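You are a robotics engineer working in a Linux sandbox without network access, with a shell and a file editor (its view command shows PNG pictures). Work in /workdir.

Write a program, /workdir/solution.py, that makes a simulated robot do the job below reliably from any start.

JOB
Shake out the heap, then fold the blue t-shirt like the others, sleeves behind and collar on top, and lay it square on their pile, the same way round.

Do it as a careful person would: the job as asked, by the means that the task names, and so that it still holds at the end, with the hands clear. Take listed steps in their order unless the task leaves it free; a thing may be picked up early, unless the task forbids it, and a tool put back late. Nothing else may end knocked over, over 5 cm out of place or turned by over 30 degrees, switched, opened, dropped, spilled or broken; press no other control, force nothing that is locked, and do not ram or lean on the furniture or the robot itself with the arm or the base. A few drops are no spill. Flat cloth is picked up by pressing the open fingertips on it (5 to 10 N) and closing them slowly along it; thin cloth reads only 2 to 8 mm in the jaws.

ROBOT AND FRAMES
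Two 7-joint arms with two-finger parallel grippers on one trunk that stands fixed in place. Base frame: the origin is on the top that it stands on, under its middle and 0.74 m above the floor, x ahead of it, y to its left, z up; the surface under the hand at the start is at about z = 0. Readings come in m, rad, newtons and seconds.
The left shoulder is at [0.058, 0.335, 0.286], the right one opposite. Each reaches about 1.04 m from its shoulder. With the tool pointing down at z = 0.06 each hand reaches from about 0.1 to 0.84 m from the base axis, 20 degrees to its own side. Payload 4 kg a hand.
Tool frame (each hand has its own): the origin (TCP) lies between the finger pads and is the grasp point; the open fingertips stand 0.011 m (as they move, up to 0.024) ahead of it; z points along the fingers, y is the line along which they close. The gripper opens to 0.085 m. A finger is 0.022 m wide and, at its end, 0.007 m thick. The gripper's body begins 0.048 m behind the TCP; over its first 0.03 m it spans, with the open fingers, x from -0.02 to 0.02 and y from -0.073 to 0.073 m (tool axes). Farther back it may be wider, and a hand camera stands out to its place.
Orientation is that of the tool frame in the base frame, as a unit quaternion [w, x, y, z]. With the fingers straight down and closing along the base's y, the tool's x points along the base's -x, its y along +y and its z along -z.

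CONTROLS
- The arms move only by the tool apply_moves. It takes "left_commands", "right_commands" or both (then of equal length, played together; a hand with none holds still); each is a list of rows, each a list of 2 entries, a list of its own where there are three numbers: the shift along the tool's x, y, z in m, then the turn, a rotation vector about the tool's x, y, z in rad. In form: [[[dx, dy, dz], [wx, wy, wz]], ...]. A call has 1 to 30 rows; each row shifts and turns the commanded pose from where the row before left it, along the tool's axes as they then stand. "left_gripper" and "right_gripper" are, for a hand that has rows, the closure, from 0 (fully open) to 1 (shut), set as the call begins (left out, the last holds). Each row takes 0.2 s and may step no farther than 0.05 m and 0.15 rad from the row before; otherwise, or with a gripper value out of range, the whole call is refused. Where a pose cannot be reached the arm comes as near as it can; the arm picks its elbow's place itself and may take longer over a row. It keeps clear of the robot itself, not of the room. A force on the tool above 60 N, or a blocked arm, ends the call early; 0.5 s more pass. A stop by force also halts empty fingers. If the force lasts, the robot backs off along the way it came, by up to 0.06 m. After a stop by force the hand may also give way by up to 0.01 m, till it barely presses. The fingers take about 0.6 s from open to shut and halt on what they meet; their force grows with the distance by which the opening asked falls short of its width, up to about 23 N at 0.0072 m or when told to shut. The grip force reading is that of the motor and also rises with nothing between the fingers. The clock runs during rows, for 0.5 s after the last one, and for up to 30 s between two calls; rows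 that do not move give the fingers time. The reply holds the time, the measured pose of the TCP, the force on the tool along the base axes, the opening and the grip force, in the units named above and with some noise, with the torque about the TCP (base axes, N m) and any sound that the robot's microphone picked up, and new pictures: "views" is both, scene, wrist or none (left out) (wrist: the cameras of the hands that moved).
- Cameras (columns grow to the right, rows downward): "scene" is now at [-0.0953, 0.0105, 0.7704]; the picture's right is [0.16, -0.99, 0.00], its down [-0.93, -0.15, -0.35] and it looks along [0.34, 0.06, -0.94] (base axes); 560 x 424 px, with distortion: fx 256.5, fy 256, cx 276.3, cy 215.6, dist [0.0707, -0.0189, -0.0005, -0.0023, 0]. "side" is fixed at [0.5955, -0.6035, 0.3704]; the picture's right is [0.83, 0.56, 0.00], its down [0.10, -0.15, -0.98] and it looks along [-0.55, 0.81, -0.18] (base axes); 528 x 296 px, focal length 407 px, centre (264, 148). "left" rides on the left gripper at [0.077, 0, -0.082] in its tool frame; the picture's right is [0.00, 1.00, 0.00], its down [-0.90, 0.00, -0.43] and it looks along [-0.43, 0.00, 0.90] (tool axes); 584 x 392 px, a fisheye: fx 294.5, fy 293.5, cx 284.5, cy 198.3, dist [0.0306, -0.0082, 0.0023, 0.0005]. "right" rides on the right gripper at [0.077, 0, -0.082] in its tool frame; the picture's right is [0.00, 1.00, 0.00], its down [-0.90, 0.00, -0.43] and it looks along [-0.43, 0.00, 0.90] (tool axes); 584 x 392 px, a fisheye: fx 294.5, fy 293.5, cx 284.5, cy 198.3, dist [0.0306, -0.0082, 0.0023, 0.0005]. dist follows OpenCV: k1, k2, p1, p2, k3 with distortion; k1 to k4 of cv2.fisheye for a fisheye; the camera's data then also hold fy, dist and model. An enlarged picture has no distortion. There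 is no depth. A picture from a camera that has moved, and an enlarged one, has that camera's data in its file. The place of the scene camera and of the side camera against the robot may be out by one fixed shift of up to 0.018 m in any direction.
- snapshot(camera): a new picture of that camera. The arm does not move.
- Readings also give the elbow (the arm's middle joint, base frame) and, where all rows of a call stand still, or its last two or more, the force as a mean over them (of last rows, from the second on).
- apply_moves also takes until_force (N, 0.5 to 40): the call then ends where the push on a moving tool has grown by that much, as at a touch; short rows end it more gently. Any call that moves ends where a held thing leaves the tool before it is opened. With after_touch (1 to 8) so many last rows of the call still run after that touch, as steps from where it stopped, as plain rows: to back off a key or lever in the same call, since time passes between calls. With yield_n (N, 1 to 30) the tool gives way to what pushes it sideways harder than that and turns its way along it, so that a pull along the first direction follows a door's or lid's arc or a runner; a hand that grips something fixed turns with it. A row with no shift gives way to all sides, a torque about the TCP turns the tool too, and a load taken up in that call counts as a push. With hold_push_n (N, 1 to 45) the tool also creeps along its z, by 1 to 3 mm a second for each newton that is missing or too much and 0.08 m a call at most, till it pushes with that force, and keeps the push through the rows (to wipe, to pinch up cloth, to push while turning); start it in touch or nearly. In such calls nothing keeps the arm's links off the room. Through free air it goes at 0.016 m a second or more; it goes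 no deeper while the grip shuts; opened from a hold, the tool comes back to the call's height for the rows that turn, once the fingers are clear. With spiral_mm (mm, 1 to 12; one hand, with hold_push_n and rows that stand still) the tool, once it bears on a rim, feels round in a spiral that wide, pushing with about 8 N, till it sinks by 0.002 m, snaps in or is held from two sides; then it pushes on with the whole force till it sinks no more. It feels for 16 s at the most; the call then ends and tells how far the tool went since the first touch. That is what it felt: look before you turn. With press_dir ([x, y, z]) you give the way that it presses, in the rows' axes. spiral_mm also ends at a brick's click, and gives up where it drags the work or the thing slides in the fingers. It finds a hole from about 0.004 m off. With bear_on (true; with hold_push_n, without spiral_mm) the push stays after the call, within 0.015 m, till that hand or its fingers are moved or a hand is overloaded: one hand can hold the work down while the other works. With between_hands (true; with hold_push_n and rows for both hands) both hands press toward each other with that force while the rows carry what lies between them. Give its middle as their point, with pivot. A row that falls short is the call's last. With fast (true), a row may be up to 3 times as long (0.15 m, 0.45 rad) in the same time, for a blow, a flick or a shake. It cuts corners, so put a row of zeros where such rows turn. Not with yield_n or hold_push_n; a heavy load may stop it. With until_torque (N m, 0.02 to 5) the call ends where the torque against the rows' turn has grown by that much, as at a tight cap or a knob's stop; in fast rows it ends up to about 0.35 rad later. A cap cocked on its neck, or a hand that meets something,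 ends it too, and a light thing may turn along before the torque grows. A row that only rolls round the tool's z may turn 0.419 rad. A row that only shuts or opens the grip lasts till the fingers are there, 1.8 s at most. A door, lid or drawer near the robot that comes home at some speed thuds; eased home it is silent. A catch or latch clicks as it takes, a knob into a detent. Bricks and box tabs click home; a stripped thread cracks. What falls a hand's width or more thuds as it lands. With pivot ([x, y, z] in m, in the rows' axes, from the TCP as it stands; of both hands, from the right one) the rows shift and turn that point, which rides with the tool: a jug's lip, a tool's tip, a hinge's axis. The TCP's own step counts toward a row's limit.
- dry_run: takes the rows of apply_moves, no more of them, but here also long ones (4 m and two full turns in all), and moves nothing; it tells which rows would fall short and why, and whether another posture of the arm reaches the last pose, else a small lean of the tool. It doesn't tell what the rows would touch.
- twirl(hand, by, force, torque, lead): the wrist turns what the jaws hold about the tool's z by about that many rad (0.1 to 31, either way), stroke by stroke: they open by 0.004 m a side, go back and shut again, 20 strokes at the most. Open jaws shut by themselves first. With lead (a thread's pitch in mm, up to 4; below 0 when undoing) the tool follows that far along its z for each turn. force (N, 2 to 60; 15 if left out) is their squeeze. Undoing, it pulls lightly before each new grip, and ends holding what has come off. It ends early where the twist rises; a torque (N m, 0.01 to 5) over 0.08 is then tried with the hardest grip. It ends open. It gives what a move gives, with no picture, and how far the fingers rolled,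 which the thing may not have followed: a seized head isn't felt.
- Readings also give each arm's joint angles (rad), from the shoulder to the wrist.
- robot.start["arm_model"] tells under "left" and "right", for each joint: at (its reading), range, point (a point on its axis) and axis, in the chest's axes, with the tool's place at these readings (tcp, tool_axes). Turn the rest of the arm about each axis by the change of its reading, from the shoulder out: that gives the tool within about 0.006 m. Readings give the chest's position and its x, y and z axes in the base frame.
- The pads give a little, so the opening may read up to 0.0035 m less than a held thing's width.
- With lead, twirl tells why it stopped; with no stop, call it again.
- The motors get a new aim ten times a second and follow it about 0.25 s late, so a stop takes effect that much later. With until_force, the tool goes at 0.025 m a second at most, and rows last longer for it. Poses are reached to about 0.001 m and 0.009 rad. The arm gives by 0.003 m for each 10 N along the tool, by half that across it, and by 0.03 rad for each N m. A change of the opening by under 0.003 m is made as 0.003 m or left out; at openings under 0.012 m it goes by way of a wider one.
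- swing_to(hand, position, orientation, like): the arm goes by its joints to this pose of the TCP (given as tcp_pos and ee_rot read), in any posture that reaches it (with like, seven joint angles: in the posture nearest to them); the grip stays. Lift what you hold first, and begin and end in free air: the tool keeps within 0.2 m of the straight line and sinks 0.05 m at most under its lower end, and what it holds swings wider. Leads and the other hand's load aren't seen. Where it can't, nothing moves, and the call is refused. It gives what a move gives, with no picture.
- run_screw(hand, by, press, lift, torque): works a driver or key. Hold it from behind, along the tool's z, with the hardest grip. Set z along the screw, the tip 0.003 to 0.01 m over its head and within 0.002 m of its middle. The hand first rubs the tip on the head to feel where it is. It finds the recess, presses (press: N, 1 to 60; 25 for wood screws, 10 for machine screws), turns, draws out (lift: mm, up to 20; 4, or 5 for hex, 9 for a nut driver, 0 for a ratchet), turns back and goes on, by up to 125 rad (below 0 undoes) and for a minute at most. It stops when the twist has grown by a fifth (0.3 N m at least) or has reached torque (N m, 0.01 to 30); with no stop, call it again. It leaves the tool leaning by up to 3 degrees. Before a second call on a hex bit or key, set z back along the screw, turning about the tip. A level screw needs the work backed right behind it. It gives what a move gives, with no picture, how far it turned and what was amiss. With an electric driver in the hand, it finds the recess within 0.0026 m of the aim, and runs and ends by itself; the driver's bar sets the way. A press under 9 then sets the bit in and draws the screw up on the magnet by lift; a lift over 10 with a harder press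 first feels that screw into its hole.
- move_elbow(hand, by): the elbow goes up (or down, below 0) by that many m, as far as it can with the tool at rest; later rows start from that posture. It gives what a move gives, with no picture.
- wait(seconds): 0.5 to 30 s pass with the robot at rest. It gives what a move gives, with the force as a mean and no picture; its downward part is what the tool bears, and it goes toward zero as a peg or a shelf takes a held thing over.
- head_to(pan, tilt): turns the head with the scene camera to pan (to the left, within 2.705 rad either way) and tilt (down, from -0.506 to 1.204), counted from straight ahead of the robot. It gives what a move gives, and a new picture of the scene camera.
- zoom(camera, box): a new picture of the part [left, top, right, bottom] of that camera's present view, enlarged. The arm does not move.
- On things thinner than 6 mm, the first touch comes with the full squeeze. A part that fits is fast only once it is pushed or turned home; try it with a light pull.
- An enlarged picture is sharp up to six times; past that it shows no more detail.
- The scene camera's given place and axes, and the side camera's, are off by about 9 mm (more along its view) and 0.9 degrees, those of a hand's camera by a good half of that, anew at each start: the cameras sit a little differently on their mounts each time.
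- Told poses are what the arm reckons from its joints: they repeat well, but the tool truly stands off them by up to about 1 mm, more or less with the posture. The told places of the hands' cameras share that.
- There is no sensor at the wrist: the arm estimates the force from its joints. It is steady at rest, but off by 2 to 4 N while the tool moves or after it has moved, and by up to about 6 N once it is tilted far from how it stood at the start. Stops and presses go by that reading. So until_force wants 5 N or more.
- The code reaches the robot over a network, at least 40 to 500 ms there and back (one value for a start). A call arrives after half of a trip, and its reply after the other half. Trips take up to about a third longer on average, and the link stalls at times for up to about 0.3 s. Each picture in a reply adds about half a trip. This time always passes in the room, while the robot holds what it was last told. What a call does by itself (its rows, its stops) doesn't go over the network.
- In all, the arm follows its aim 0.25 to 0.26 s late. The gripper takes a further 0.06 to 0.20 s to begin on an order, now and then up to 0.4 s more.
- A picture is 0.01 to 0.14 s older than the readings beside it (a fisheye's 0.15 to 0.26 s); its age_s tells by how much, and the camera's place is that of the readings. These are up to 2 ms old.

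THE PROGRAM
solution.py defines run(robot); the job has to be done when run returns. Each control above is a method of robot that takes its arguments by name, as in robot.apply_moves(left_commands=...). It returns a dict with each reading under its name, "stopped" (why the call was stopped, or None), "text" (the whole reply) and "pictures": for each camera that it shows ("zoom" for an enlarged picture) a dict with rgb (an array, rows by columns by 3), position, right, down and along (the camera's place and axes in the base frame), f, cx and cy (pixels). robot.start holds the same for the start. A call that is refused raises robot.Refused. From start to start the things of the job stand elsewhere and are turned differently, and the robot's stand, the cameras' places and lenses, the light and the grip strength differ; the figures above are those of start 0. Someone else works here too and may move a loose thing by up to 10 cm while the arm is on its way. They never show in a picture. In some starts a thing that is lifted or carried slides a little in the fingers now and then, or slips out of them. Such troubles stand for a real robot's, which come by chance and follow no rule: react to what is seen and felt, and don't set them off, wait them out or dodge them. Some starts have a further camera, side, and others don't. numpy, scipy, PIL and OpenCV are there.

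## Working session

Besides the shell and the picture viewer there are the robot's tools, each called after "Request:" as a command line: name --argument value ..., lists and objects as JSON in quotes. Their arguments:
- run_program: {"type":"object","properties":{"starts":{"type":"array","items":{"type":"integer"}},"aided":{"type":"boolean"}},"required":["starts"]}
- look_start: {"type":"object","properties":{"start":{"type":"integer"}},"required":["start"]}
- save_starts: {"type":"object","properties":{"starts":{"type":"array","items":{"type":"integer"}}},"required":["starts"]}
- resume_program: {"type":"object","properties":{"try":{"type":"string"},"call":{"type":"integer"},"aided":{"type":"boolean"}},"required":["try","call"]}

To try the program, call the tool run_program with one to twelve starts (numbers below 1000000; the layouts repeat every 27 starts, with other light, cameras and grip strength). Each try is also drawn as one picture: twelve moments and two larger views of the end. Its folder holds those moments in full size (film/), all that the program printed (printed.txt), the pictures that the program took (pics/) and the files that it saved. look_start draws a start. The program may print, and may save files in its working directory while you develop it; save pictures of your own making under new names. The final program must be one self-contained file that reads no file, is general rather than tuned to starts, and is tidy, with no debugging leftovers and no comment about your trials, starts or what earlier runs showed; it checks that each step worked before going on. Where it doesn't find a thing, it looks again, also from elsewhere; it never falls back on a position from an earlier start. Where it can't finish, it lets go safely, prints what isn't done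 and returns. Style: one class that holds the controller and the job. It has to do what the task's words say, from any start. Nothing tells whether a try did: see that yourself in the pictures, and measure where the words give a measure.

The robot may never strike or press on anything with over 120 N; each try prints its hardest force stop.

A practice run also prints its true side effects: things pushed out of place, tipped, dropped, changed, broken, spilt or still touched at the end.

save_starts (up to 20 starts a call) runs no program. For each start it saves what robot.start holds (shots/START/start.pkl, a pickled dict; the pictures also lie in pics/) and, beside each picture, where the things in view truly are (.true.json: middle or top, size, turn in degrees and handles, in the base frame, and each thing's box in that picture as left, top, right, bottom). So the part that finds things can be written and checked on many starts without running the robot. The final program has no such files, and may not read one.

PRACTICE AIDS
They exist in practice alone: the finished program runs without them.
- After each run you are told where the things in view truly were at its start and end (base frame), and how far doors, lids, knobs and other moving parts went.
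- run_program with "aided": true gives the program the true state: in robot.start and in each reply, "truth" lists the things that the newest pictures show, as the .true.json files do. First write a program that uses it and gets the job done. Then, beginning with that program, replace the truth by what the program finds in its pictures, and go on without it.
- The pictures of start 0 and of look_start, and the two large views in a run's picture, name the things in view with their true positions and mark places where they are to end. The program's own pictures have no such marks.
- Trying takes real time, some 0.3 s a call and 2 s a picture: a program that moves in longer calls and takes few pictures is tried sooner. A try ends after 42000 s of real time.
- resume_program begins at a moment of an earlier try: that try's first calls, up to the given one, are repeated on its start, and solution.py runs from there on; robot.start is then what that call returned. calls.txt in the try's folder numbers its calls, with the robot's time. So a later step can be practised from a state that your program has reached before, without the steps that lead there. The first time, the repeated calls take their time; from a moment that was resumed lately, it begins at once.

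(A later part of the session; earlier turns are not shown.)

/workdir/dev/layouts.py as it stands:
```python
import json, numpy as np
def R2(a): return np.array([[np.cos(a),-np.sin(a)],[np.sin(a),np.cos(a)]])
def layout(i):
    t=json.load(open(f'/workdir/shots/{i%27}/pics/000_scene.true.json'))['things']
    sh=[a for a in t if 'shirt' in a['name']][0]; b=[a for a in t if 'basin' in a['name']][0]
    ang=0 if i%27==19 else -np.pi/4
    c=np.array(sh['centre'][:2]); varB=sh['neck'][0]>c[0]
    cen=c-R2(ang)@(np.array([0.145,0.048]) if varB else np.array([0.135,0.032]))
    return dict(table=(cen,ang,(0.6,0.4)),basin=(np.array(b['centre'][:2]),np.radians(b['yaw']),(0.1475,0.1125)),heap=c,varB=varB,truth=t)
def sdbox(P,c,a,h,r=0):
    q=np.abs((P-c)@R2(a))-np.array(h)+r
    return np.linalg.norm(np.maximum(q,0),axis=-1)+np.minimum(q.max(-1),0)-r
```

```bash
cd /workdir/dev; cat src/c_see.py src/d_room.py src/e_cloth.py
```

```text
    # ---- Pictures ----

    def picture(self, camera, around=None):
        """A new picture, enlarged to what shows the points around, if any are given."""
        picture = dict(self.call("snapshot", camera=camera)["pictures"][camera], camera=camera)
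        return picture if around is None else self.enlarged(picture, around)

    def enlarged(self, picture, around):
        pixels = self.project(picture, np.asarray(around, float))
        size = np.array(picture["rgb"].shape[1::-1])
        half = np.minimum((np.ptp(pixels, axis=0) / size).max(), 1) * size / 2
        middle = np.clip((pixels.min(0) + pixels.max(0)) / 2, half, size - half)
        reply = self.call("zoom", camera=picture["camera"], box=np.r_[middle - half, middle + half].astype(int).tolist())
        return dict(reply["pictures"]["zoom"], camera=picture["camera"])

    def in_camera(self, picture, points, mount):
        """Points in a camera's true axes. Its mount's error is a turn, an offset, and a shift against the robot."""
        turn, offset, shift = mount[picture["camera"]].reshape(3, 3)
        axes = np.array([picture["right"], picture["down"], picture["along"]])
        return ((points - picture["position"] - shift) @ axes.T - offset) @ Rotation.from_rotvec(turn).as_matrix()

    def project(self, picture, points):
        x, y, z = np.moveaxis(self.in_camera(picture, points, self.mount), -1, 0)
        k = picture.get("dist", np.zeros(5))
        if picture.get("model") == "fisheye":
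            angle = np.arctan2(np.hypot(x, y), z)
            scale = angle * np.polyval([*k[3::-1], 1], angle ** 2) / np.maximum(np.hypot(x, y), 1e-9)
            x, y, seen = x * scale, y * scale, angle < 1.2
        else:
            x, y = x / np.maximum(z, 1e-3), y / np.maximum(z, 1e-3)
            r2 = x * x + y * y
            scale, seen = np.polyval([k[4], k[1], k[0], 1], r2), r2 < 2.5
            x, y = (x * scale + 2 * k[2] * x * y + k[3] * (r2 + 2 * x * x),
                    y * scale + 2 * k[3] * x * y + k[2] * (r2 + 2 * y * y))
        pixels = np.stack([picture["f"] * x + picture["cx"], picture.get("fy", picture["f"]) * y + picture["cy"]], -1)
        return np.where(seen[..., None], pixels, -1e3)

    def sample(self, picture, points):
        """The colours that a picture shows at a grid of points, and where it shows them at all."""
        pixels = self.project(picture, points).astype(np.float32)
        colours = cv2.remap(picture["rgb"].astype(np.float32), pixels, None, cv2.INTER_LINEAR, borderMode=cv2.BORDER_REPLICATE)
        return colours, np.all((pixels >= 0) & (pixels <= np.array(picture["rgb"].shape[1::-1]) - 1), -1)

    def top_view(self, picture, area, cell, height=0.0):
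        """A picture laid on a level rectangle: its colours, where they are valid, and each cell's place."""
        steps = [np.arange(-half, half + cell / 2, cell) for half in area.half]
        places = area.centre + turned(np.stack(np.meshgrid(*steps), -1), area.angle)
        return *self.sample(picture, lifted(places, height)), places

    @staticmethod
    def blue(colours):
        red, green, blue = np.moveaxis(colours, -1, 0)
        return (blue > 1.35 * red + 8) & (green > 1.15 * red + 4)

    @staticmethod
    def yellow(colours):
        red, green, blue = np.moveaxis(colours, -1, 0)
        return (green > 1.55 * blue + 8) & (green > 0.72 * red) & (red > 60)

    @staticmethod
    def blob(mask):
        """The largest patch of a mask with its holes filled."""
        mask = cv2.morphologyEx(mask.astype(np.uint8), cv2.MORPH_OPEN, np.ones((3, 3), np.uint8))
        contours = cv2.findContours(mask, cv2.RETR_EXTERNAL, cv2.CHAIN_APPROX_NONE)[0]
        largest = sorted(contours, key=cv2.contourArea)[-1:]
        return cv2.drawContours(np.zeros_like(mask), largest, -1, 1, cv2.FILLED) > 0

    # ---- Calibration: the table's grain must fall on the same places in all pictures ----

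    def grain(self, picture, area, cell):
        colours, seen, places = self.top_view(picture, area, cell)
        light = np.log(colours.mean(-1) + 5)
        plain = seen & ~self.blue(colours) & ~self.yellow(colours) & (box_distance(self.table, places) < -0.01)
        plain &= np.abs(light - np.median(light[plain])) < 0.4
        plain &= (self.clearance(places, []) > 0.01) & (box_distance(self.basin, places) > 0.04)
        detail = cv2.GaussianBlur(light, (0, 0), 1.0) - cv2.GaussianBlur(light, (0, 0), 4.0)
        return np.clip(detail, -0.03, 0.03), cv2.erode(plain.astype(np.uint8), np.ones((11, 11), np.uint8)) > 0, places

    @staticmethod
    def matches(first, second, search, size=40):
        """Patches of one grain map found again in another: both places, and how sharply each way is told."""
        (detail, plain, places), (other, other_plain, _) = first, second
        cell, found, sums = length(places[0, 1] - places[0, 0]), [], []
        for row, column in itertools.product(*(range(search, n - size - search, size // 2) for n in detail.shape)):
            patch = np.s_[row:row + size, column:column + size]
            if plain[patch].all() and other_plain[patch].all():
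                window = other[row - search:row + size + search, column - search:column + size + search]
                sums.append(cv2.matchTemplate(window, detail[patch], cv2.TM_CCOEFF_NORMED))
                _, peak, _, (x, y) = cv2.minMaxLoc(sums[-1])
                if peak < 0.5 or not (0 < x < 2 * search and 0 < y < 2 * search):
                    continue
                slope = np.array(np.gradient(sums[-1][y - 1:y + 2, x - 1:x + 2]))[::-1, 1, 1]
                near = sums[-1][y - 1:y + 2, x - 1:x + 2]
                mixed = (near[0, 2] + near[2, 0] - near[0, 0] - near[2, 2]) / 4
                curve = np.array([[2 * peak - near[1, 0] - near[1, 2], mixed], [mixed, 2 * peak - near[0, 1] - near[2, 1]]])
                if np.linalg.eigvalsh(curve)[0] > 0.003:
                    shift = np.array([x, y]) - search + np.clip(np.linalg.solve(curve, slope), -1, 1)
                    place = places[patch].mean((0, 1))
                    found.append((place, place + shift * cell, np.linalg.cholesky(curve).T))
        return found

    def on_table(self, picture, places, mount):
        """Where what was put at these places comes to lie under other mounts."""
        rays = self.in_camera(picture, lifted(places, 0), self.mount)
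        frame = self.in_camera(picture, np.vstack([np.zeros(3), np.eye(3)]), mount)
        back = np.linalg.inv(frame[1:] - frame[0])
        eye, rays = -frame[0] @ back, rays @ back
        return eye[:2] - rays[:, :2] * eye[2] / rays[:, 2:]

    def calibrate(self, overviews, close_ups):
        """Fits the cameras' mounts; returns how many patches of grain agree with the fit."""
        area, cell = box((0.15, 0), 0, (0.6, 0.6)), 0.002
        spread = {camera: np.repeat([0.009, 0.006, 0.008] if camera == "scene" else [0.005, 0.003, 1e-5], 3)
                  for camera in self.mount}
        pictures = overviews + close_ups

        def mounts(values):
            return {camera: part * spread[camera] for camera, part in zip(spread, values.reshape(-1, 9))}

        def misfits(values):
            return np.concatenate([np.zeros((0, 2))] + [np.einsum("nij,nj->ni", sharpness, self.on_table(
                one, here, mounts(values)) - self.on_table(other, there, mounts(values))) / (0.2 * cell)
                for one, other, here, there, sharpness in pairs])

        def residuals(values, tolerance):
            misfit = misfits(values)
            size = length(misfit)[:, None] / tolerance + 1e-9
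            return np.r_[values, (misfit * np.sqrt(np.log1p(size ** 2)) / size).ravel()]

        values = np.zeros(9 * len(spread))
        for search, tolerances in ((24, (8, 3, 1.5)), (8, (2, 1))):
            maps, pairs = [self.grain(picture, area, cell) for picture in pictures], []
            for i, j in itertools.combinations(range(len(pictures)), 2):
                found = self.matches(maps[i], maps[j], search)
                if found:
                    pairs.append((pictures[i], pictures[j], *map(np.array, zip(*found))))
            for tolerance in tolerances:
                values = least_squares(residuals, values, args=(tolerance,), max_nfev=12).x
            agreeing = int((length(misfits(values)) < 1.5).sum())
            self.mount = mounts(values)
        return agreeing

    # ---- Finding the table, the basin and the pile ----

    @staticmethod
    def best_rectangle(score, places, seed, angles):
        """The rectangle round the seed that holds the greatest sum of a score map."""
        cell, side = length(places[0, 1] - places[0, 0]), max(score.shape)
        centre = (seed - places[0, 0]) / cell
        best = (-np.inf,)
        for angle in angles:
            basis = turned(np.eye(2), angle).T
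            upright = cv2.warpAffine(score.astype(np.float32), np.c_[basis, centre - basis.sum(1) * (side - 0.5)],
                                     (2 * side, 2 * side), flags=cv2.INTER_LINEAR | cv2.WARP_INVERSE_MAP)
            sums = cv2.integral(upright - 1e-3)
            low, high = np.full(2, side - 12), np.full(2, side + 12)
            for axis in (0, 1) * 3:
                table = sums if axis == 0 else sums.T
                run = table[high[1 - axis]] - table[low[1 - axis]]
                low[axis], high[axis] = run[:side].argmin(), side + run[side:].argmax()
                total = run[high[axis]] - run[low[axis]]
            if total > best[0]:
                best = (total, box(seed + turned((low + high) / 2 - side, angle) * cell, angle, (high - low) / 2 * cell))
        return best[1]

    def fit_rectangle(self, score, places, seed):
        rough = self.best_rectangle(score, places, seed, np.radians(np.arange(0, 90, 5)))
        return self.best_rectangle(score, places, seed, rough.angle + np.radians(np.arange(-4, 4.1, 0.5)))

    def find_table(self, pictures):
        """The table top is the rectangle that is coloured like the ground round the robot's middle."""
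        total = count = 0
        for picture in pictures:
            colours, seen, places = self.top_view(picture, box((0.1, 0), 0, (0.9, 0.9)), 0.006)
            shade = np.log(cv2.GaussianBlur(colours, (0, 0), 1.0) + 5)
            shade -= np.median(shade[seen & (length(places - (0.08, 0.03)) < 0.25)], 0)
            light = shade.mean(-1)
            unlike = np.hypot(np.minimum(light, 0) / 0.33, length(shade - light[..., None]) / 0.14)
            cloth = self.blue(colours) | self.yellow(colours)
            total, count = total + np.clip(2 - 2 * unlike, -1, 0.7) * (seen & ~cloth), count + seen
        return self.fit_rectangle(total / np.maximum(count, 1), places, np.array([0.15, 0.0]))

    def find_basin(self, picture, near, radius):
        """The basin's rim is four straight edges at its height. Returns how clear they are, and the basin."""
        def search(centre, reach, cell, angles):
            best, (long, short) = (-np.inf,), np.round((BASIN_HALF - 0.002) / cell).astype(int)
            colours, seen, places = self.top_view(picture, box(centre, 0, (reach + 0.2,) * 2), cell, BASIN_HEIGHT)
            light, middle = np.log(colours.mean(-1) + 20), (len(seen) - 1) / 2
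            free = seen & (box_distance(self.table, places) < 0.12) & ~self.blue(colours) & ~self.yellow(colours)
            layers = np.dstack([cv2.GaussianBlur(light, (0, 0), 0.8), free, light - np.median(light[free])])
            for angle in angles:
                warp = cv2.getRotationMatrix2D((middle, middle), np.degrees(angle), 1)
                light, free, pale = np.moveaxis(cv2.warpAffine(layers.astype(np.float32), warp, seen.shape), -1, 0)
                score = 0
                for axis, offset, run in ((1, long, short), (0, short, long)):
                    edge = np.abs(np.gradient(light, axis=axis)) - np.abs(np.gradient(light, axis=1 - axis))
                    edge = np.clip(edge, 0, 0.05) * free * (pale > -0.5)
                    edge = cv2.blur(edge, (int(1.7 * run) | 1, 3) if axis == 0 else (3, int(1.7 * run) | 1))
                    score = score + sum(np.log(np.roll(edge, sense * offset, axis) + 1e-3) for sense in (-1, 1))
                inside = np.abs(np.arange(len(seen)) - middle) * cell <= reach
                row, column = np.unravel_index(np.where(np.outer(inside, inside), score, -np.inf).argmax(), seen.shape)
                if score[row, column] > best[0]:
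                    best = (score[row, column], places.mean((0, 1)) + turned([column - middle, row - middle], angle) * cell, angle)
            return best

        _, centre, angle = search(near, radius, 0.004, np.radians(np.arange(0, 180, 3)))
        score, centre, angle = search(centre, 0.015, 0.002, angle + np.radians(np.arange(-3, 3.1, 0.5)))
        return np.exp(score / 4), box(centre, angle, BASIN_HALF, BASIN_HEIGHT)

    def find_pile(self, picture):
        """The pile's top as a rectangle whose angle points to its collar, or None."""
        colours, seen, places = self.top_view(picture, box((0, 0.1), 0, (0.7, 0.7)), 0.005, PILE_HEIGHT)
        top = self.blob(self.yellow(colours) & seen & (box_distance(self.table, places) < 0.01))
        if not 0.02 < top.sum() * 0.005 ** 2 < 0.07:
            return None
        seed = places[top].mean(0)
        colours, seen, places = self.top_view(picture, box(seed, 0, (0.18, 0.18)), 0.0015, PILE_HEIGHT)
        pile = self.fit_rectangle(2.0 * self.blob(self.yellow(colours) & seen) - 1, places, seed)
        if pile.half[1] > pile.half[0]:
            pile = box(pile.centre, pile.angle + np.pi / 2, pile.half[::-1])
        light = np.log(self.top_view(picture, box(pile.centre, pile.angle, pile.half - (0.01, 0.03)), 0.001, PILE_HEIGHT)[0].mean(-1) + 5)
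        seams = np.abs(cv2.GaussianBlur(light, (0, 0), 2) - cv2.GaussianBlur(light, (0, 0), 6)).mean(0)
        self.dbg = (seams[-32:].mean() / seams[:32].mean())
        collar = pile.angle + np.pi * (seams[:32].mean() > seams[-32:].mean())
        return box(pile.centre, wrap(collar), pile.half, PILE_HEIGHT)

    # ---- Room on the table ----

    def clearance(self, points, things):
        """How far plane points lie from the robot's feet and from the things."""
        gaps = [length(points - self.shoulder[hand][:2]) - 0.05 for hand in HANDS]
        gaps += [box_distance(thing, points) for thing in (box((0, 0), 0, (0.09, 0.05)), self.pile, *things)]
        return np.min(gaps, 0)

    def spots(self, outline, angles, basin):
        """For each angle the best place for a garment of this outline, as (room round it, place, angle), best first."""
        rim = along_edges(outline, 36)
        grid = np.mgrid[0.1:0.7:0.02, -0.4:0.4:0.02].reshape(2, -1).T
        grid = grid[box_distance(self.table, grid) < -0.12]
        found = []
        for angle in angles:
            offset = turned(rim.mean(0), angle)
            points = grid[:, None] + turned(rim, angle) - offset
            reach = np.array([length(points - self.shoulder[hand][:2]) for hand in HANDS])
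            room = np.minimum(self.clearance(points, [basin]), -box_distance(self.table, points)).min(1)
            ease = np.minimum(reach.min((0, 2)) - 0.13, 0.5 * (0.85 - reach.max((0, 2))))
            merit = np.minimum(room, ease) + 0.1 * (room + ease)
            merit[np.minimum(self.clearance(grid, []), box_distance(basin, grid)) < 0.1] = -1
            best = merit.argmax()
            found.append((min(room[best], ease[best]), grid[best] - offset, angle))
        return sorted(found, key=lambda spot: -spot[0])

    def room_with(self, basin):
        return np.mean([spot[0] for spot in self.spots(OUTLINE, np.radians(np.arange(0, 360, 30)), basin)[:6]])

    def basin_ways(self, heap):
        """Ways to slide the basin along an edge of the table, those that leave most room for the shirt first."""
        def free(basin):
            rim = along_edges(box_corners(basin), 60)
            return self.clearance(rim, []).min() > 0.025 and box_distance(basin, heap).min() > 0.01

        ways = []
        start = turned(self.basin.centre - self.table.centre, -self.table.angle)
        limit = self.table.half - 0.075
        square = self.basin.angle + wrap(4 * (self.table.angle - self.basin.angle)) / 4
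        for axis, sense, turn in itertools.product((0, 1), (-1, 1), (0, -np.pi / 2, np.pi / 2)):
            if limit[axis] - sense * start[axis] > 0.2:
                continue
            lane, forward = start.copy(), -np.sign(start[1 - axis]) * np.eye(2)[1 - axis]
            lane[axis] = sense * limit[axis]
            way, best = [self.basin], None
            for run in np.arange(0.03, 0.62, 0.03):
                place = lane + run * forward
                basin = box(self.table.centre + turned(place, self.table.angle), square + turn, BASIN_HALF, BASIN_HEIGHT)
                if np.any(np.abs(place) > limit + 1e-6) or not free(basin):
                    break
                way = way[:2] + [basin]
                best = way if run > 0.1 else None
            if best:
                ways.append((self.room_with(best[-1]) - 0.005 * abs(turn), best))
        return [way for _, way in sorted(ways, key=lambda entry: -entry[0])]

    def basin_plan(self, way, things):
        """The easiest plan for sliding the basin through these poses by the middle of one of its walls."""
        choices = []
        for hand, wall in itertools.product(HANDS, range(4)):
            outward = [basin.angle + wall * np.pi / 2 for basin in way]
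            grips = [(basin.centre + (BASIN_HALF[wall % 2] - 0.005) * unit(angle), angle + np.pi / 2)
                     for basin, angle in zip(way, outward)]
            if all(0.2 < length(place - self.shoulder[hand][:2]) < 0.75 for place, _ in grips):
                above = [waypoint(place, BASIN_HEIGHT + 0.05, yaw, FIXED) for place, yaw in (grips[0], grips[-1])]
                held = [waypoint(place, BASIN_HEIGHT - 0.024, yaw, FIXED) for place, yaw in grips]
                choices.append({hand: [above[0], *held, above[1]]})
        return next(iter(self.plans(choices, things)), None)

    # ---- Routes for the cloth ----

    def round_the_shoulder(self, hand, start, goal, outside):
        """Places on the way from start to goal round an arm's own column, on its inner or its outer side."""
        column = self.shoulder[hand][:2]
        first, last = self.azimuth(hand, start), self.azimuth(hand, goal)
        last += 2 * np.pi * SIDE[hand] * (1 if outside else -1) * ((last * SIDE[hand] < 0) == outside)
        shares = np.linspace(0, 1, int(abs(last - first) / 0.6) + 3)[1:-1]
        angles = first + shares * (last - first)
        radii = length(start - column) + shares * (length(goal - column) - length(start - column))
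        inward = np.maximum(-SIDE[hand] * np.sin(angles), 1e-3)
        radii = np.minimum(np.maximum(radii, 0.27 if outside else 0.18), 0.18 / inward + np.maximum(np.cos(angles) - 0.3, 0))
        return column + radii[:, None] * unit(angles), shares

    def pile_routes(self, packet):
        """Routes that take the packet by the middle of its fold and trail it over the pile, collar side up."""
        towards_collar, size = unit(self.pile.angle), 2 * packet.half[0]
        grip = packet.centre - (packet.half[0] - self.PACKET_INSET) * unit(packet.angle)
        yaw, hang = packet.angle + np.pi / 2, size + PILE_HEIGHT + 0.02
        end = self.pile.centre - (size / 2 - self.PACKET_TAKE) * towards_collar
        begin = end + (size + 0.005) * towards_collar
        trail = -self.PACKET_LEAN * towards_collar
        choices = []
        hand = min(HANDS, key=lambda hand: length(self.pile.centre - self.shoulder[hand][:2]))
        for outside, turns in itertools.product((False, True), (-1, 0, 1)):
            places, shares = self.round_the_shoulder(hand, packet.centre, begin, outside)
            turn = wrap(self.pile.angle - packet.angle - np.pi) + 2 * np.pi * turns
            if abs(turn + self.azimuth(hand, grip) - np.unwrap(self.azimuth(hand, np.vstack([grip, places, begin, end])))[-1]) > 4.8:
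                continue
            route = [waypoint(grip, 0.12, yaw, CARRY), waypoint(grip, 0.05, yaw, PINCH), waypoint(grip, 0.012, yaw, PINCH),
                     waypoint((grip + packet.centre) / 2, size / 2, yaw, CARRY), waypoint(packet.centre, hang + 0.02, yaw, CARRY),
                     *(waypoint(place, hang + 0.03, yaw + share * turn, FREE[:1] + CARRY[1:]) for place, share in zip(places, shares)),
                     waypoint(begin, hang, yaw + turn, PLACE, trail / 2),
                     waypoint(begin - 0.03 * towards_collar, hang - 0.05, yaw + turn, PLACE, trail / 2),
                     waypoint(end + 0.02 * towards_collar, PILE_HEIGHT + 0.035, yaw + turn, PLACE, trail),
                     waypoint(end, PILE_HEIGHT + 0.022, yaw + turn, PLACE, trail),
                     waypoint(end - 0.045 * towards_collar, PILE_HEIGHT + 0.035, yaw + turn, PLACE, trail),
                     waypoint(end - 0.045 * towards_collar, 0.2, yaw + turn, FREE)]
            choices.append({hand: route})
        return choices

    PACKET_INSET, PACKET_TAKE, PACKET_LEAN = 0.02, 0.02, 0.55
```

```bash
cd /workdir/dev; cat load.py dbg.py x1.py; cat e3.py; ls /workdir/runs; df -h /workdir | tail -1
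```

```text
import sys,time,pickle,json,os; sys.path.insert(0,'/workdir/dev')
PARTS=[n for n in ('a_head','b_motion','c_see','d_room','e_cloth','f_job') if os.path.exists('/workdir/dev/src/'+n+'.py')]
SRC=''.join(open('/workdir/dev/src/'+n+'.py').read() for n in PARTS)
exec(compile(SRC,'sol','exec'))
from layouts import layout
def pic(path,cam=None):
    p=json.load(open(path+'.json')); p['rgb']=cv2.imread(path+'.png')[:,:,::-1].copy(); p['camera']=cam or {'zoom':'scene'}.get(path.split('_')[-1],path.split('_')[-1]); return p
def folder(st=1):
    class R: start=pickle.load(open(f'/workdir/shots/{st%27}/start.pkl','rb'))
    return ShirtFolder(R)
def show(im): return np.clip(np.transpose(im,(1,0,2))[::-1,::-1,::-1],0,255).astype(np.uint8).copy()
import glob,ast
def pics(run):
    return [n[:-4] for n in sorted(glob.glob(f'/workdir/runs/{run}/pics/*.png')) if not os.path.basename(n).startswith('000')]
def survey7(st):
    N=pics(f'007_start{st}'); Z=[n for n in N if n.endswith('zoom')]; S=[n for n in N if n.endswith('scene')]; W=[n for n in N if n.endswith(('left','right'))]
    before=lambda z: [s for s in S if s<z][-1]
    PT=[ast.literal_eval(l[3:]) for l in open(f'/workdir/runs/007_start{st}/log.txt') if l.startswith('PT')][-1]
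    B=[ast.literal_eval(l[2:]) for l in open(f'/workdir/runs/007_start{st}/log.txt') if l.startswith('B ')]
    return SimpleNamespace(front=pic(before(Z[0])),zf=pic(Z[0]),back=pic(before(Z[1])),zb=pic(Z[1]),wr=[pic(w) for w in W[:4]],aside=pic(before(Z[2])),za=pic(Z[2]),hover=[pic(W[4]),pic(W[-1])],pw=pic(W[5]),PT=PT,Ba=B[3])


import os, sys, time, pickle


class Dev(ShirtFolder):
    def __init__(self, robot):
        super().__init__(robot)
        self.st = int(os.environ.get('ST') or os.getcwd().split('start')[-1].split('_')[0])
        self.n, self.t0, self.truth = 0, time.time(), robot.start.get('truth') or []
        self.logf = open(os.environ.get('LOG', 'log.txt'), 'w'); self.shots = []

    def log(self, *a):
        print(*a, file=self.logf, flush=True)

    def thing(self, word):
        return next((t for t in self.truth if word in t['name']), None)

    def call(self, control, **kw):
        t = time.time(); self.n += 1
        try:
            out = super().call(control, **kw)
        except self.robot.Refused as e:
            self.log(self.n, control, 'REFUSED', e); raise
        rows = max([len(v) for k, v in kw.items() if k.endswith('commands')] or [0])
        who = '<'.join(f.name for f in __import__('traceback').extract_stack()[-2:-6:-1])
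        self.log('%d %s[%s] %s clock %s real %.0f/%.0f %s' % (self.n, control, rows or '', who, out.get('clock'), time.time() - t, time.time() - self.t0, 'STOP ' + out['stopped'] if out.get('stopped') else ''))
        if 'left_tcp_pos' in out and control in ('apply_moves', 'swing_to'):
            for h in HANDS:
                if h + '_commands' in kw or kw.get('hand') == h:
                    self.log('    ', h[0], out[h + '_tcp_pos'], 'F', out[h + '_force'], 'gap', out[h + '_finger_gap'], out[h + '_finger_force'], np.round(out[h + '_joint angles'], 2).tolist())
        for l in out['text'].split('\n'):
            if not l.startswith(('clock', 'left_', 'right_', 'chest', 'head pan', 'left joints', 'right joints', 'taken')) and 'cy of its own' not in l and l != out.get('stopped'): self.log('     |', l)
        if control == 'dry_run': self.log('     keys', {k: v for k, v in out.items() if k not in ('text', 'truth', 'pictures')})
        if out.get('truth'):
            self.truth = [t for t in self.truth if t['name'] not in [u['name'] for u in out['truth']]] + out['truth']
            t = self.thing('blue t')
            line = str((t['own_corners'], t['neck'], t['lies_open'], t['top_z'])) if t else ''
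            if line != getattr(self, 'tline', ''): self.log('     T', line)
            self.tline = line
        return out


def run(robot):
    f = Dev(robot)
    try:
        trial(f, robot)
    except Exception as e:
        import traceback; f.log(traceback.format_exc()); print('ERR', repr(e)[:150], traceback.extract_tb(e.__traceback__)[-1].lineno)


def trial(f, robot):
    st = f.st
    for hand in HANDS:
        try: f.swing(hand, f.posture(hand, np.array([f.parked(hand, f.here(hand))]), np.zeros((1, 3))))
        except robot.Refused: pass
    f.call('head_to', pan=0.0, tilt=1.05)
    WORK = lifted(np.array([[0.08, 0.3], [0.08, -0.3], [0.5, 0.42], [0.5, -0.42], [0.8, 0]]), 0)
    front = f.picture('scene'); zf = f.enlarged(front, WORK)
    colours, seen, places = f.top_view(zf, box((0.35, 0), 0, (0.35, 0.45)), 0.004, 0.04)
    mask = f.blob(f.blue(colours) & seen); c = places[mask].mean(0); f.log('heap', c)
    routes = {h: [waypoint(c + [0.06, 0.15 * SIDE[h]], 0.21, np.pi, CARRY), waypoint(c + [0.12, 0.17 * SIDE[h]], 0.29, np.pi + 0.92 * np.pi * SIDE[h], CARRY)] for h in HANDS}
    routes = {h: [f.parked(h, r[0]), *r, f.parked(h, r[-1])] for h, r in routes.items()}
    plan = f.plan(routes, []); f.log('view cost', plan.cost)
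    for h in HANDS: f.swing(h, plan.arms[h])
    for k in (1, 2):
        f.follow(plan, k - 1, k); f.call('wait', seconds=0.5)
        for h in HANDS: f.picture(h)
    f.follow(plan, 2, 3)
    f.call('head_to', pan=2.0, tilt=1.2)
    back = f.picture('scene')
    tb, ts = f.thing('basin'), f.thing('blue t')
    ang = 0 if st % 27 == 19 else -np.pi / 4; cs = np.array(ts['centre'][:2])
    f.table = box(cs - turned([0.145, 0.048] if ts['neck'][0] > cs[0] else [0.135, 0.032], ang), ang, (0.6, 0.4))
    f.pile = f.find_pile(back); f.log('pile', f.pile); f.log('PT', [t for t in f.truth if 'folded' in t['name']])
    f.enlarged(back, lifted(np.vstack([box_corners(box(f.pile.centre, 0, (0.2, 0.2))), [0.1, 0.15]]), 0))
    f.call('head_to', pan=0.0, tilt=1.05)
    f.basin = home = box(tb['centre'][:2], np.radians(tb['yaw']), BASIN_HALF, BASIN_HEIGHT)
    heap = cs + turned(unit(np.arange(0, 6.28, 0.2)) * [0.078, 0.11], ang + np.pi / 4); hbox = box(cs, ang + np.pi / 4, (0.06, 0.08), 0.115)
    def dry(plan, last):
        rows = {}
        for h, a in plan.arms.items():
            P = [f.pose(h)] + [(a.tcp[i], Rotation.from_matrix(a.axes[i])) for i in range(1, plan.keys[last] + 1)]
            rows[h + '_commands'] = [[R0.inv().apply(p - p0).tolist(), (R0.inv() * R).as_rotvec().tolist()] for (p0, R0), (p, R) in zip(P, P[1:])][:30]
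        try: f.call('dry_run', **rows)
        except robot.Refused: pass
    def slide(way):
        plan = f.basin_plan(way, [hbox]); f.log('basin plan', plan.hands, plan.cost, [(b.centre.round(3), round(b.angle, 2)) for b in way]); h = plan.hands[0]; n = len(plan.keys)
        f.swing(h, plan.arms[h]); dry(plan, n - 1)
        f.follow(plan, 0, 1, gap=0.05); f.call('snapshot', camera=h); f.call('snapshot', camera='scene')
        f.follow(plan, 1, 2, step=0.03)
        f.move({h: []}, rest=1, gap=0)
        f.log('B', f.thing('basin'))
        for k in range(2, n - 3):
            f.follow(plan, k, k + 1, step=0.03, views='scene'); f.log('B', f.thing('basin'))
        f.follow(plan, n - 3, n - 1, gap=0.035, rest=3)
        p = f.picture('scene'); f.enlarged(p, lifted(box_corners(box(way[-1].centre, 0, (0.25, 0.25))), 0.04)); tb = f.thing('basin'); f.log('B', tb)
        f.basin = box(tb['centre'][:2], way[-1].angle + wrap(2 * (np.radians(tb['yaw']) - way[-1].angle)) / 2, BASIN_HALF, BASIN_HEIGHT)
        print('basin err', (f.basin.centre - way[-1].centre).round(3), round(f.basin.angle - way[-1].angle, 2))
    way = next(w for w in f.basin_ways(heap) if (p := f.basin_plan(w, [hbox])) and p.cost < 15)
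    slide(way)
    P = np.array(sorted([p[:2] for p in ts['own_corners'][2:]], key=lambda p: -p[1])); d = (P[0] - P[1]) / length(P[0] - P[1]); P = P + 0.015 * np.array([-d, d])
    plan = f.plans([{h: [waypoint(p, 0.16, bearing(d), CARRY), waypoint(p, 0.004, bearing(d), PINCH)] for h, p in zip(HANDS, P)}], [f.basin], back=False)[0]
    f.log('heap plan', plan.cost)
    f.move({h: [] for h in HANDS}, rest=1, gap=0.035)
    for h in HANDS: f.swing(h, plan.arms[h])
    dry(plan, 2)
    packet = box((0.46, -0.05), st * 1.0, (0.107, 0.09))
    choices = f.pile_routes(packet)
    for ch in choices:
        ch['left'] = ch['left'][4:]
    plan = f.plans(choices, [f.basin], back=False)[0]; n = len(plan.keys); f.log('pile plan', plan.cost)
    f.swing('left', plan.arms['left']); dry(plan, n - 1)
    f.follow(plan, 0, n - 6, gap=0); f.picture('left')
    f.follow(plan, n - 6, n - 3, views='both')
    print('pile miss', (f.pose('left')[0] - plan.arms['left'].tcp[plan.keys[n - 3]]).round(3))
    f.move(f.shifted({'left': [[0, 0, 0.04]]})); p, R = f.pose('left')
    f.move({'left': [(np.r_[f.pile.centre - 0.03 * unit(f.pile.angle), 0.085], R)]})
    f.move(f.shifted({'left': [[0, 0, -0.06]]}), until_force=6, step=0.01)
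    print('touch', f.here('left')[:6].round(3))
    a = plan.arms['left']
    f.move({'left': [(a.tcp[i], Rotation.from_matrix(a.axes[i])) for i in range(plan.keys[n - 5], -1, -1)]})
    slide([f.basin, way[1], home])
    f.log('PT', [t for t in f.truth if 'folded' in t['name']])
    print('real', round(time.time() - f.t0), 'clock', f.state['clock'])
def run(robot):
    c = Ctl(robot)
    st = int(os.environ.get('ST') or os.getcwd().split('start')[-1])
    V = {19: dict(g=0.04, pinch='sep', shake='v', lay='out'), 46: dict(g=0.06, pinch='one', shake='h', lay='fling'),
         73: dict(g=0.03, pinch='pos', shake=None, lay='out'), 100: dict(g=0.05, pinch='slow', shake='h', lay='in'),
         1: dict(g=0.04, pinch='one', shake='v', lay='near'), 4: dict(g=0.085, pinch='sep', shake='h', lay='near')}[st]
    print(V)
    yaw = {'left': -np.pi / 2, 'right': np.pi / 2}; sg = {'left': 1, 'right': -1}
    g = V['g']
    def pinch(P, R):
        z0 = ahead(g)
        c.path([{h: ([*P[h], z0 + 0.04], R[h]) for h in H}], 'hover', views='both', left_gripper=1 - g / 0.085, right_gripper=1 - g / 0.085)
        if V['pinch'] == 'pos':
            c.path([({h: ([*P[h], z0 - 0.001], R[h]) for h in H}, 2)], 'down')
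            c.path([1, {h: ([*P[h], 0.024 - 0.001], R[h]) for h in H}, 1], 'shut', left_gripper=1, right_gripper=1, views='wrist')
            return
        c.path([({h: ([*P[h], z0 + 0.004], R[h]) for h in H}, 2)], 'down')
        if V['pinch'] != 'one': c.path([3], 'press', hold_push_n=7)
        if V['pinch'] == 'slow': c.path([1], 'half', hold_push_n=7, left_gripper=1 - g / 0.17, right_gripper=1 - g / 0.17)
        c.path([4], 'shut', hold_push_n=7, left_gripper=1, right_gripper=1, views='wrist')
    t = c.shirt(); tips = sorted([np.array(p[:2]) for p in t['own_corners'][2:]], key=lambda p: -p[1])
    cen = np.array(t['centre'][:2])
    P = {h: p + 0.018 * (cen - p) / np.linalg.norm(cen - p) for h, p in zip(H, tips)}
    c.call('head_to', pan=0.0, tilt=1.05)
    R = {h: down(yaw[h]) for h in H}
    if st % 27 == 19: R['left'] = down(yaw['left'], (0, -0.15))
    c.swing('right', [0.4, -0.2, 0.3], R['right']); c.swing('left', [0.35, 0.2, 0.3], R['left'])
    c.path([{h: ([*P[h], 0.16], R[h]) for h in H}], 'above', left_gripper=1 - g / 0.085, right_gripper=1 - g / 0.085)
    pinch(P, R)
    yc = -0.12 if st % 27 == 19 else 0.0
    def at(x, z, w, lean=0.0, side=0.0):
        return {h: ([x, yc + sg[h] * w / 2, z], down(yaw[h], (lean, side * sg[h]))) for h in H}
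    c.path([{h: ([*P[h], 0.12], R[h]) for h in H}, at(0.33, 0.47, 0.34, -0.2, 0.2)], 'lift', views='both')
    c.path([(at(0.33, 0.47, 0.54, -0.2, 0.2), 20)], 'stretch', until_force=5, views='both')
    w = c.pose('left')[0][1] - c.pose('right')[0][1] - 0.008; print('width', w)
    top = lambda x, z: at(x, z, w, -0.2, 0.2)
    if V['shake'] == 'v':
        c.path([top(0.33, 0.47), top(0.33, 0.37), top(0.33, 0.49), top(0.33, 0.37), top(0.33, 0.49), top(0.33, 0.47)], 'shake', step=0.145, astep=0.4, fast=True, views='scene')
    elif V['shake'] == 'h':
        c.path([top(0.33, 0.47), top(0.43, 0.47), top(0.31, 0.47), top(0.43, 0.47), top(0.31, 0.47), top(0.33, 0.47)], 'shake', step=0.145, astep=0.4, fast=True, views='scene')
    c.call('zoom', camera='scene', box=[100, 40, 460, 312])
    if V['lay'] == 'out':
        c.path([at(0.22, 0.42, w, -0.1, 0.1), at(0.24, 0.36, w), at(0.60, 0.035, w, -0.3), at(0.63, 0.035, w, -0.3)], 'lay', views='both')
    elif V['lay'] == 'in':
        c.path([at(0.62, 0.42, w, -0.6), at(0.60, 0.36, w, -0.6), at(0.33, 0.035, w, 0.1), at(0.27, 0.035, w, 0.25)], 'lay', views='both')
    elif V['lay'] == 'fling':
        c.path([at(0.30, 0.45, w, -0.1), at(0.44, 0.45, w, -0.3), at(0.58, 0.40, w, -0.5), at(0.58, 0.30, w, -0.5), at(0.50, 0.18, w, -0.3), at(0.42, 0.06, w, -0.1), at(0.36, 0.035, w, 0), (at(0.27, 0.035, w, 0.25), 2)], 'fling', step=0.148, astep=0.4, fast=True, views='both')
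    else:
        c.path([at(0.37, 0.42, w, -0.2), at(0.37, 0.32, w), at(0.2, 0.06, w, 0.45, -0.2), at(0.14, 0.04, w, 0.55, -0.3)], 'lay', views='both')
    cur = {h: c.pose(h) for h in H}
    c.path([2, {h: (cur[h][0] + [0, 0, 0.1], cur[h][1]) for h in H}, {h: ([0.45, sg[h] * 0.42 - 0.05, 0.3], down(yaw[h])) for h in H}], 'release', left_gripper=0.5, right_gripper=0.5, views='both')
    c.call('zoom', camera='scene', box=[160, 60, 440, 272])
    c.call('wait', seconds=1)
    c.call('snapshot', camera='side')
    if st % 27 != 19: return
    t = c.shirt(); K = np.array(t['own_corners'])[:, :2]; neck = np.array(t['neck'][:2]); hem = K[:2].mean(0)
    u = (hem - neck) / np.linalg.norm(hem - neck); L = np.linalg.norm(hem - neck); v = np.array([-u[1], u[0]]); v *= np.sign(v[1])
    P = {h: neck + 0.03 * u + sg[h] * 0.11 * v for h in H}
    R = {h: down(yaw[h]) for h in H}
    if np.hypot(*(P['right'] - [0.06, -0.33])) < 0.26: R['right'] = down(yaw['right'], (0.25, 0))
    c.path([{h: ([*P[h], 0.12], R[h]) for h in H}], 'above')
    pinch(P, R)
    D = max(L - 0.06, 0.2); way = []
    for f, z in ((0.1, 0.09), (0.5, 0.15), (0.85, 0.1), (1, 0.035)):
        way.append({})
        for h in H:
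            p = P[h] + f * D * u; d = p - [0.06, 0.33 * sg[h]]; r = np.linalg.norm(d)
            way[-1][h] = ([*p, z], down(yaw[h], d / r * np.clip((0.28 - r) / 0.3, 0, 0.6)))
    c.path(way[:2], 'fold1', views='both'); c.path(way[2:], 'fold2', views='both')
    cur = {h: c.pose(h) for h in H}
    c.path([2, {h: (cur[h][0] + [0, 0, 0.1], cur[h][1]) for h in H}, {h: ([0.45, sg[h] * 0.35 - 0.1, 0.3], down(yaw[h])) for h in H}], 'release', left_gripper=0.5, right_gripper=0.5, views='both')
    c.call('zoom', camera='scene', box=[160, 60, 440, 272])
    c.call('snapshot', camera='side')
003_start1
004_start0
004_start13
004_start16
004_start19
004_start2
004_start24
004_start25
004_start3
004_start5
004_start6
004_start7
004_start9
005_start1
005_start100
005_start19
005_start4
005_start46
005_start73
007_start127
007_start27
007_start33
007_start34
007_start36
007_start52
/dev/vda        252G  1.8G   80G   3% /
```

```bash
cd /workdir/runs; ls 005_start1 005_start1/pics 005_start1/film; cat 005_start1/printed.txt | head -80; cat /workdir/dev/lib1.py
```

```text
005_start1:
calls.txt
film
film.png
pics
printed.txt
solution.py

005_start1/film:
00_0s.png
01_1s.png
02_15s.png
03_28s.png
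04_31s.png
05_39s.png
06_42s.png
07_44s.png
08_47s.png
09_51s.png
10_57s.png
11_59s.png

005_start1/pics:
000_left.json
000_left.png
000_right.json
000_right.png
000_scene.json
000_scene.png
000_side.json
000_side.png
001_scene.json
001_scene.png
007_left.json
007_left.png
007_right.json
007_right.png
007_scene.json
007_scene.png
009_left.json
009_left.png
009_right.json
009_right.png
011_left.json
011_left.png
011_right.json
011_right.png
011_scene.json
011_scene.png
012_left.json
012_left.png
012_right.json
012_right.png
012_scene.json
012_scene.png
013_scene.json
013_scene.png
014_zoom.json
014_zoom.png
015_left.json
015_left.png
015_right.json
015_right.png
015_scene.json
015_scene.png
016_left.json
016_left.png
016_right.json
016_right.png
016_scene.json
016_scene.png
017_zoom.json
017_zoom.png
019_side.json
019_side.png
{'g': 0.04, 'pinch': 'one', 'shake': 'v', 'lay': 'near'}
1 [head_to ] clock 1.2 real 4.8 stopped None
     l [0.4881, 0.2384, 0.3025] F [0.0, 0.0, 0.0] gap 0.0852 0.1 [-0.532, 0.66, -1.353, 1.461, 0.642, 1.525, 2.344]
     r [0.4338, -0.1525, 0.3107] F [0.0, -0.1, 0.1] gap 0.0852 0.1 [-0.131, 0.361, -0.81, 1.524, 0.264, 1.37, 2.442]
     T [[0.275, -0.02, 0.002], [0.226, 0.021, 0.002], [0.263, 0.131, 0.001], [0.209, -0.063, 0.001]] [0.173, 0.109, 0.002] 0.2 0.116
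2 [swing_to ] clock 14.7 real 47.6 stopped None
     l [0.4881, 0.2385, 0.3025] F [0.1, 0.0, 0.0] gap 0.0852 0.0 [-0.532, 0.658, -1.353, 1.461, 0.641, 1.525, 2.344]
     r [0.3998, -0.1996, 0.3001] F [-0.2, -0.7, 1.6] gap 0.0852 0.1 [0.318, 0.152, -0.054, 1.716, 0.01, 1.272, -1.943]
     T [[0.275, -0.02, 0.002], [0.226, 0.021, 0.002], [0.263, 0.131, 0.001], [0.209, -0.063, 0.001]] [0.173, 0.109, 0.002] 0.2 0.116
3 [swing_to ] clock 27.9 real 59.3 stopped None
     l [0.35, 0.2003, 0.2997] F [0.3, 0.5, -0.4] gap 0.0852 0.1 [0.274, 0.051, -0.152, 1.834, 0.01, 1.26, -1.998]
     r [0.3998, -0.1997, 0.3001] F [-0.3, -0.6, 1.9] gap 0.0852 0.1 [0.318, 0.152, -0.054, 1.716, 0.01, 1.272, -1.943]
     T [[0.275, -0.02, 0.002], [0.226, 0.021, 0.002], [0.263, 0.131, 0.001], [0.209, -0.063, 0.001]] [0.173, 0.109, 0.002] 0.2 0.116
4 [apply_moves above] clock 29.9 real 5.3 stopped None
     l [0.2564, 0.1136, 0.1606] F [0.4, 1.0, 0.7] gap 0.0403 0.1 [0.56, 0.201, -0.312, 2.199, 0.093, 0.75, -2.506]
     r [0.2113, -0.0452, 0.1599] F [1.1, -2.2, 0.8] gap 0.0403 0.0 [0.841, 0.262, -0.29, 2.114, 0.11, 0.778, -2.77]
     T [[0.275, -0.02, 0.002], [0.226, 0.021, 0.002], [0.263, 0.131, 0.001], [0.209, -0.063, 0.001]] [0.173, 0.109, 0.002] 0.2 0.116
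5 [apply_moves hover] clock 31.2 real 14.6 stopped None
     l [0.2553, 0.1135, 0.0616] F [0.1, -0.1, 0.2] gap 0.0403 0.0 [0.67, 0.459, -0.201, 2.33, 0.229, 0.372, -2.637]
     r [0.2124, -0.0453, 0.0626] F [2.1, -0.9, 2.2] gap 0.0403 0.0 [0.988, 0.485, -0.115, 2.238, 0.131, 0.426, -2.78]
     T [[0.275, -0.02, 0.002], [0.226, 0.021, 0.002], [0.263, 0.131, 0.001], [0.209, -0.063, 0.001]] [0.173, 0.109, 0.002] 0.2 0.115
6 [apply_moves down] clock 32.4 real 30.9 stopped None
     l [0.257, 0.1146, 0.0261] F [0.3, -0.4, 0.9] gap 0.0403 0.3 [0.737, 0.565, -0.115, 2.361, 0.278, 0.223, -2.677]
     r [0.2118, -0.045, 0.0277] F [0.2, -3.1, 7.3] gap 0.0403 0.0 [1.066, 0.581, -0.01, 2.262, 0.005, 0.3, -2.651]
     T [[0.275, -0.02, 0.002], [0.226, 0.021, 0.002], [0.263, 0.131, 0.001], [0.209, -0.062, 0.001]] [0.173, 0.109, 0.002] 0.2 0.11
7 [apply_moves shut] clock 38.6 real 365.2 stopped None
     l [0.2572, 0.1144, 0.0265] F [-1.0, 0.2, 6.8] gap 0.0031 30.8 [0.737, 0.564, -0.117, 2.36, 0.274, 0.227, -2.674]
     r [0.2122, -0.0444, 0.0296] F [0.0, 0.0, 6.9] gap 0.0077 15.0 [1.07, 0.574, -0.007, 2.264, 0.003, 0.298, -2.651]
     T [[0.275, -0.02, 0.002], [0.226, 0.022, 0.002], [0.257, 0.135, 0.001], [0.21, -0.064, 0.01]] [0.173, 0.109, 0.002] 0.19 0.107
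8 [apply_moves lift] clock 41.6 real 141.9 stopped None
     l [0.329, 0.1688, 0.4675] F [0.3, 0.3, -1.4] gap 0.0031 30.8 [0.353, -0.18, -0.072, 1.541, -0.108, 1.518, -2.002]
     r [0.3307, -0.1688, 0.4678] F [1.3, -1.3, 1.1] gap 0.0077 13.8 [0.784, -0.19, 0.251, 1.545, -0.024, 1.511, -2.101]
     T [[0.359, -0.185, 0.185], [0.344, 0.101, 0.161], [0.335, 0.183, 0.439], [0.333, -0.184, 0.444]] [0.321, 0.001, 0.335] 0.17 0.461
9 [apply_moves stretch] clock 44.4 real 76.9 stopped stopped in row 10 (right hand): the force on the tool changed by as much as was asked; the commanded pose now lies on the row's line, as far along as the tool got
     l [0.3298, 0.2073, 0.468] F [-0.2, -1.2, 0.4] gap 0.0031 31.0 [0.312, -0.213, 0.019, 1.566, -0.127, 1.541, -1.873]
     r [0.3308, -0.2071, 0.4684] F [2.8, 3.2, 1.5] gap 0.0077 13.9 [0.785, -0.239, 0.344, 1.571, -0.016, 1.532, -2.012]
     | stopped in row 10 (right hand): the force on the tool changed by as much as was asked; the commanded pose now lies on the row's line, as far along as the tool got
     T [[0.353, -0.176, 0.19], [0.346, 0.112, 0.188], [0.335, 0.222, 0.439], [0.333, -0.222, 0.444]] [0.338, -0.015, 0.358] 0.14 0.462
width 0.4064
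10 [apply_moves shake] clock 47.2 real 75.3 stopped None
     l [0.3298, 0.2037, 0.4714] F [0.4, -2.0, 0.6] gap 0.0031 30.8 [0.318, -0.211, 0.016, 1.555, -0.129, 1.545, -1.885]
     r [0.3303, -0.2032, 0.4706] F [-1.8, 0.2, 3.2] gap 0.0077 14.3 [0.752, -0.232, 0.309, 1.562, -0.023, 1.536, -2.014]
     T [[0.352, -0.176, 0.19], [0.344, 0.113, 0.187], [0.336, 0.218, 0.442], [0.333, -0.219, 0.446]] [0.337, -0.014, 0.356] 0.14 0.465
11 [zoom ] clock None real 7.7 stopped None
     | 1.57 times; it has an f, cx and cy of its own
     T [[0.349, -0.178, 0.189], [0.346, 0.113, 0.187], [0.335, 0.218, 0.442], [0.333, -0.219, 0.446]] [0.338, -0.014, 0.356] 0.14 0.465
12 [apply_moves lay] clock 51.0 real 108.1 stopped None
     l [0.1426, 0.2014, 0.0391] F [1.3, -6.3, 0.3] gap 0.0031 30.9 [0.611, 0.728, -0.154, 2.278, -0.068, 0.742, -2.267]
     r [0.1425, -0.2037, 0.0397] F [1.7, 6.3, 3.0] gap 0.0072 12.6 [0.848, 0.719, 0.171, 2.288, -0.311, 0.785, -1.963]
     T [[0.379, -0.178, 0.003], [0.382, 0.104, 0.013], [0.131, 0.228, 0.023], [0.129, -0.229, 0.026]] [0.199, -0.022, 0.002] 0.63 0.042
13 [apply_moves release] clock 56.9 real 104.8 stopped None
     l [0.4501, 0.371, 0.2988] F [-1.4, 0.7, -0.5] gap 0.0432 0.1 [0.012, 0.22, 0.145, 1.635, -0.026, 1.295, -1.431]
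     r [0.4515, -0.4685, 0.2992] F [0.6, -2.3, 2.1] gap 0.042 0.0 [0.101, 0.293, 0.59, 1.578, -0.155, 1.325, -1.059]
     T [[0.36, -0.178, 0.003], [0.393, 0.11, 0.013], [0.125, 0.234, 0.001], [0.087, -0.174, 0.011]] [0.208, 0.006, 0.002] 0.67 0.03
14 [zoom ] clock None real 1.9 stopped None
     | 2.01 times; it has an f, cx and cy of its own
     T [[0.36, -0.178, 0.003], [0.393, 0.11, 0.013], [0.125, 0.234, 0.001], [0.087, -0.174, 0.011]] [0.208, 0.006, 0.002] 0.67 0.03
15 [wait ] clock 58.9 real 4.4 stopped None
     l [0.4501, 0.371, 0.2988] F [-1.5, 0.8, -0.5] gap 0.0432 0.0 [0.012, 0.22, 0.145, 1.635, -0.026, 1.295, -1.431]
     r [0.4515, -0.4686, 0.2992] F [0.8, -2.2, 2.2] gap 0.042 0.1 [0.101, 0.293, 0.59, 1.578, -0.155, 1.325, -1.061]
     T [[0.36, -0.178, 0.003], [0.393, 0.11, 0.013], [0.125, 0.234, 0.001], [0.087, -0.174, 0.011]] [0.208, 0.006, 0.002] 0.67 0.03
16 [snapshot ] clock None real 1.3 stopped None
     | taken
     T [[0.36, -0.178, 0.003], [0.393, 0.11, 0.013], [0.125, 0.234, 0.001], [0.087, -0.174, 0.011]] [0.208, 0.006, 0.002] 0.67 0.03
import cv2, time, json, os, sys
def down(yaw, lean=(0,0)):
    """tool down; jaws close along yaw+90deg; lean: horizontal vector (rad) towards which the wrist leans"""
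    R = Rot.from_rotvec([-lean[1], lean[0], 0]) * Rot.from_euler('z', yaw) * Rot.from_quat([0, 1, 0, 0])
    return R
def ahead(g): return 0.024 - 0.057 * (1 - np.sqrt(1 - ((g / 2 - 0.005) / 0.057) ** 2))
H = ('left', 'right')
class Ctl:
    def __init__(s, robot):
        s.r = robot; s.last = robot.start; s.n = 0; s.truth = robot.start.get('truth')
        s.arm = {h: Arm(robot.start, h) for h in H}
    def pose(s, h):
        q = s.last[h + '_ee_rot']
        return np.array(s.last[h + '_tcp_pos']), Rot.from_quat([q[1], q[2], q[3], q[0]])
    def call(s, name, tag='', **kw):
        t = time.time(); s.n += 1
        out = getattr(s.r, name)(**kw)
        if 'left_tcp_pos' in out: s.last = out
        print('%d [%s %s] clock %s real %.1f stopped %s' % (s.n, name, tag, out.get('clock'), time.time() - t, out.get('stopped')))
        if 'left_tcp_pos' in out: s.show()
        for l in out['text'].split('\n'):
            if not l.startswith(('clock', 'left_', 'right_', 'chest', 'head pan', 'left joints', 'right joints')): print('     |', l)
        if out.get('truth'):
            s.truth = out['truth']; t = s.shirt()
            if t: print('     T', t['own_corners'], t['neck'], t['lies_open'], t['top_z'])
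        sys.stdout.flush()
        return out
    def shirt(s):
        for t in s.truth:
            if 'shirt' in t['name']: return t
    def show(s):
        for h in H:
            print('    ', h[0], s.last[h + '_tcp_pos'], 'F', s.last[h + '_force'], 'gap', s.last[h + '_finger_gap'], s.last[h + '_finger_force'], s.last[h+'_joint angles'])
    def swing(s, h, p, R):
        a = s.arm[h]; d = np.array(p)[:2] - a.pt[0][:2]; az = np.arctan2(d[1], d[0]); best = None
        for j7 in (-2, 0, 2):
            q, e1, e2 = a.ik(np.array(p), R.as_matrix(), [az * a.ax[0][2], 0.4, 0, 1.7, 0, 1.0, j7], 60)
            c = 100 * (e1 + e2) + abs(q[2]) + abs(q[4])
            if best is None or c < best[0]: best = (c, q)
        x = R.as_quat()
        return s.call('swing_to', hand=h, position=[float(v) for v in p], orientation=[float(x[i]) for i in (3, 0, 1, 2)], like=[float(v) for v in best[1]])
    def path(s, ways, tag='', step=0.048, astep=0.14, **kw):
        """ways: list of {hand:(pos,rot)} or (that, rows) or int (rows of rest)"""
        hs = [h for h in H if any(h in (w[0] if isinstance(w, tuple) else w) for w in ways if not isinstance(w, int))] or list(kw.pop('hands', H))
        cur = {h: s.pose(h) for h in hs}; rows = {h: [] for h in hs}
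        for w in ways:
            if isinstance(w, int):
                for h in hs: rows[h] += [[[0, 0, 0], [0, 0, 0]]] * w
                continue
            w, n = w if isinstance(w, tuple) else (w, 1)
            w = {h: w.get(h, cur[h]) for h in hs}
            for h in hs:
                n = max(n, int(np.ceil(np.linalg.norm(np.array(w[h][0]) - cur[h][0]) / step)), int(np.ceil((cur[h][1].inv() * w[h][1]).magnitude() / astep)))
            for h in hs:
                p0, R0 = cur[h]; p, R = w[h]; r = (R0.inv() * R).as_rotvec() / n; d = (np.array(p) - p0) / n
                rows[h] += [[(R0 * Rot.from_rotvec(r * i)).inv().apply(d).tolist(), r.tolist()] for i in range(n)]
                cur[h] = (np.array(p, float), R)
        n = len(rows[hs[0]])
        for i in range(0, n, 30):
            out = s.call('apply_moves', tag, **{h + '_commands': rows[h][i:i + 30] for h in hs}, **kw)
        return out
```

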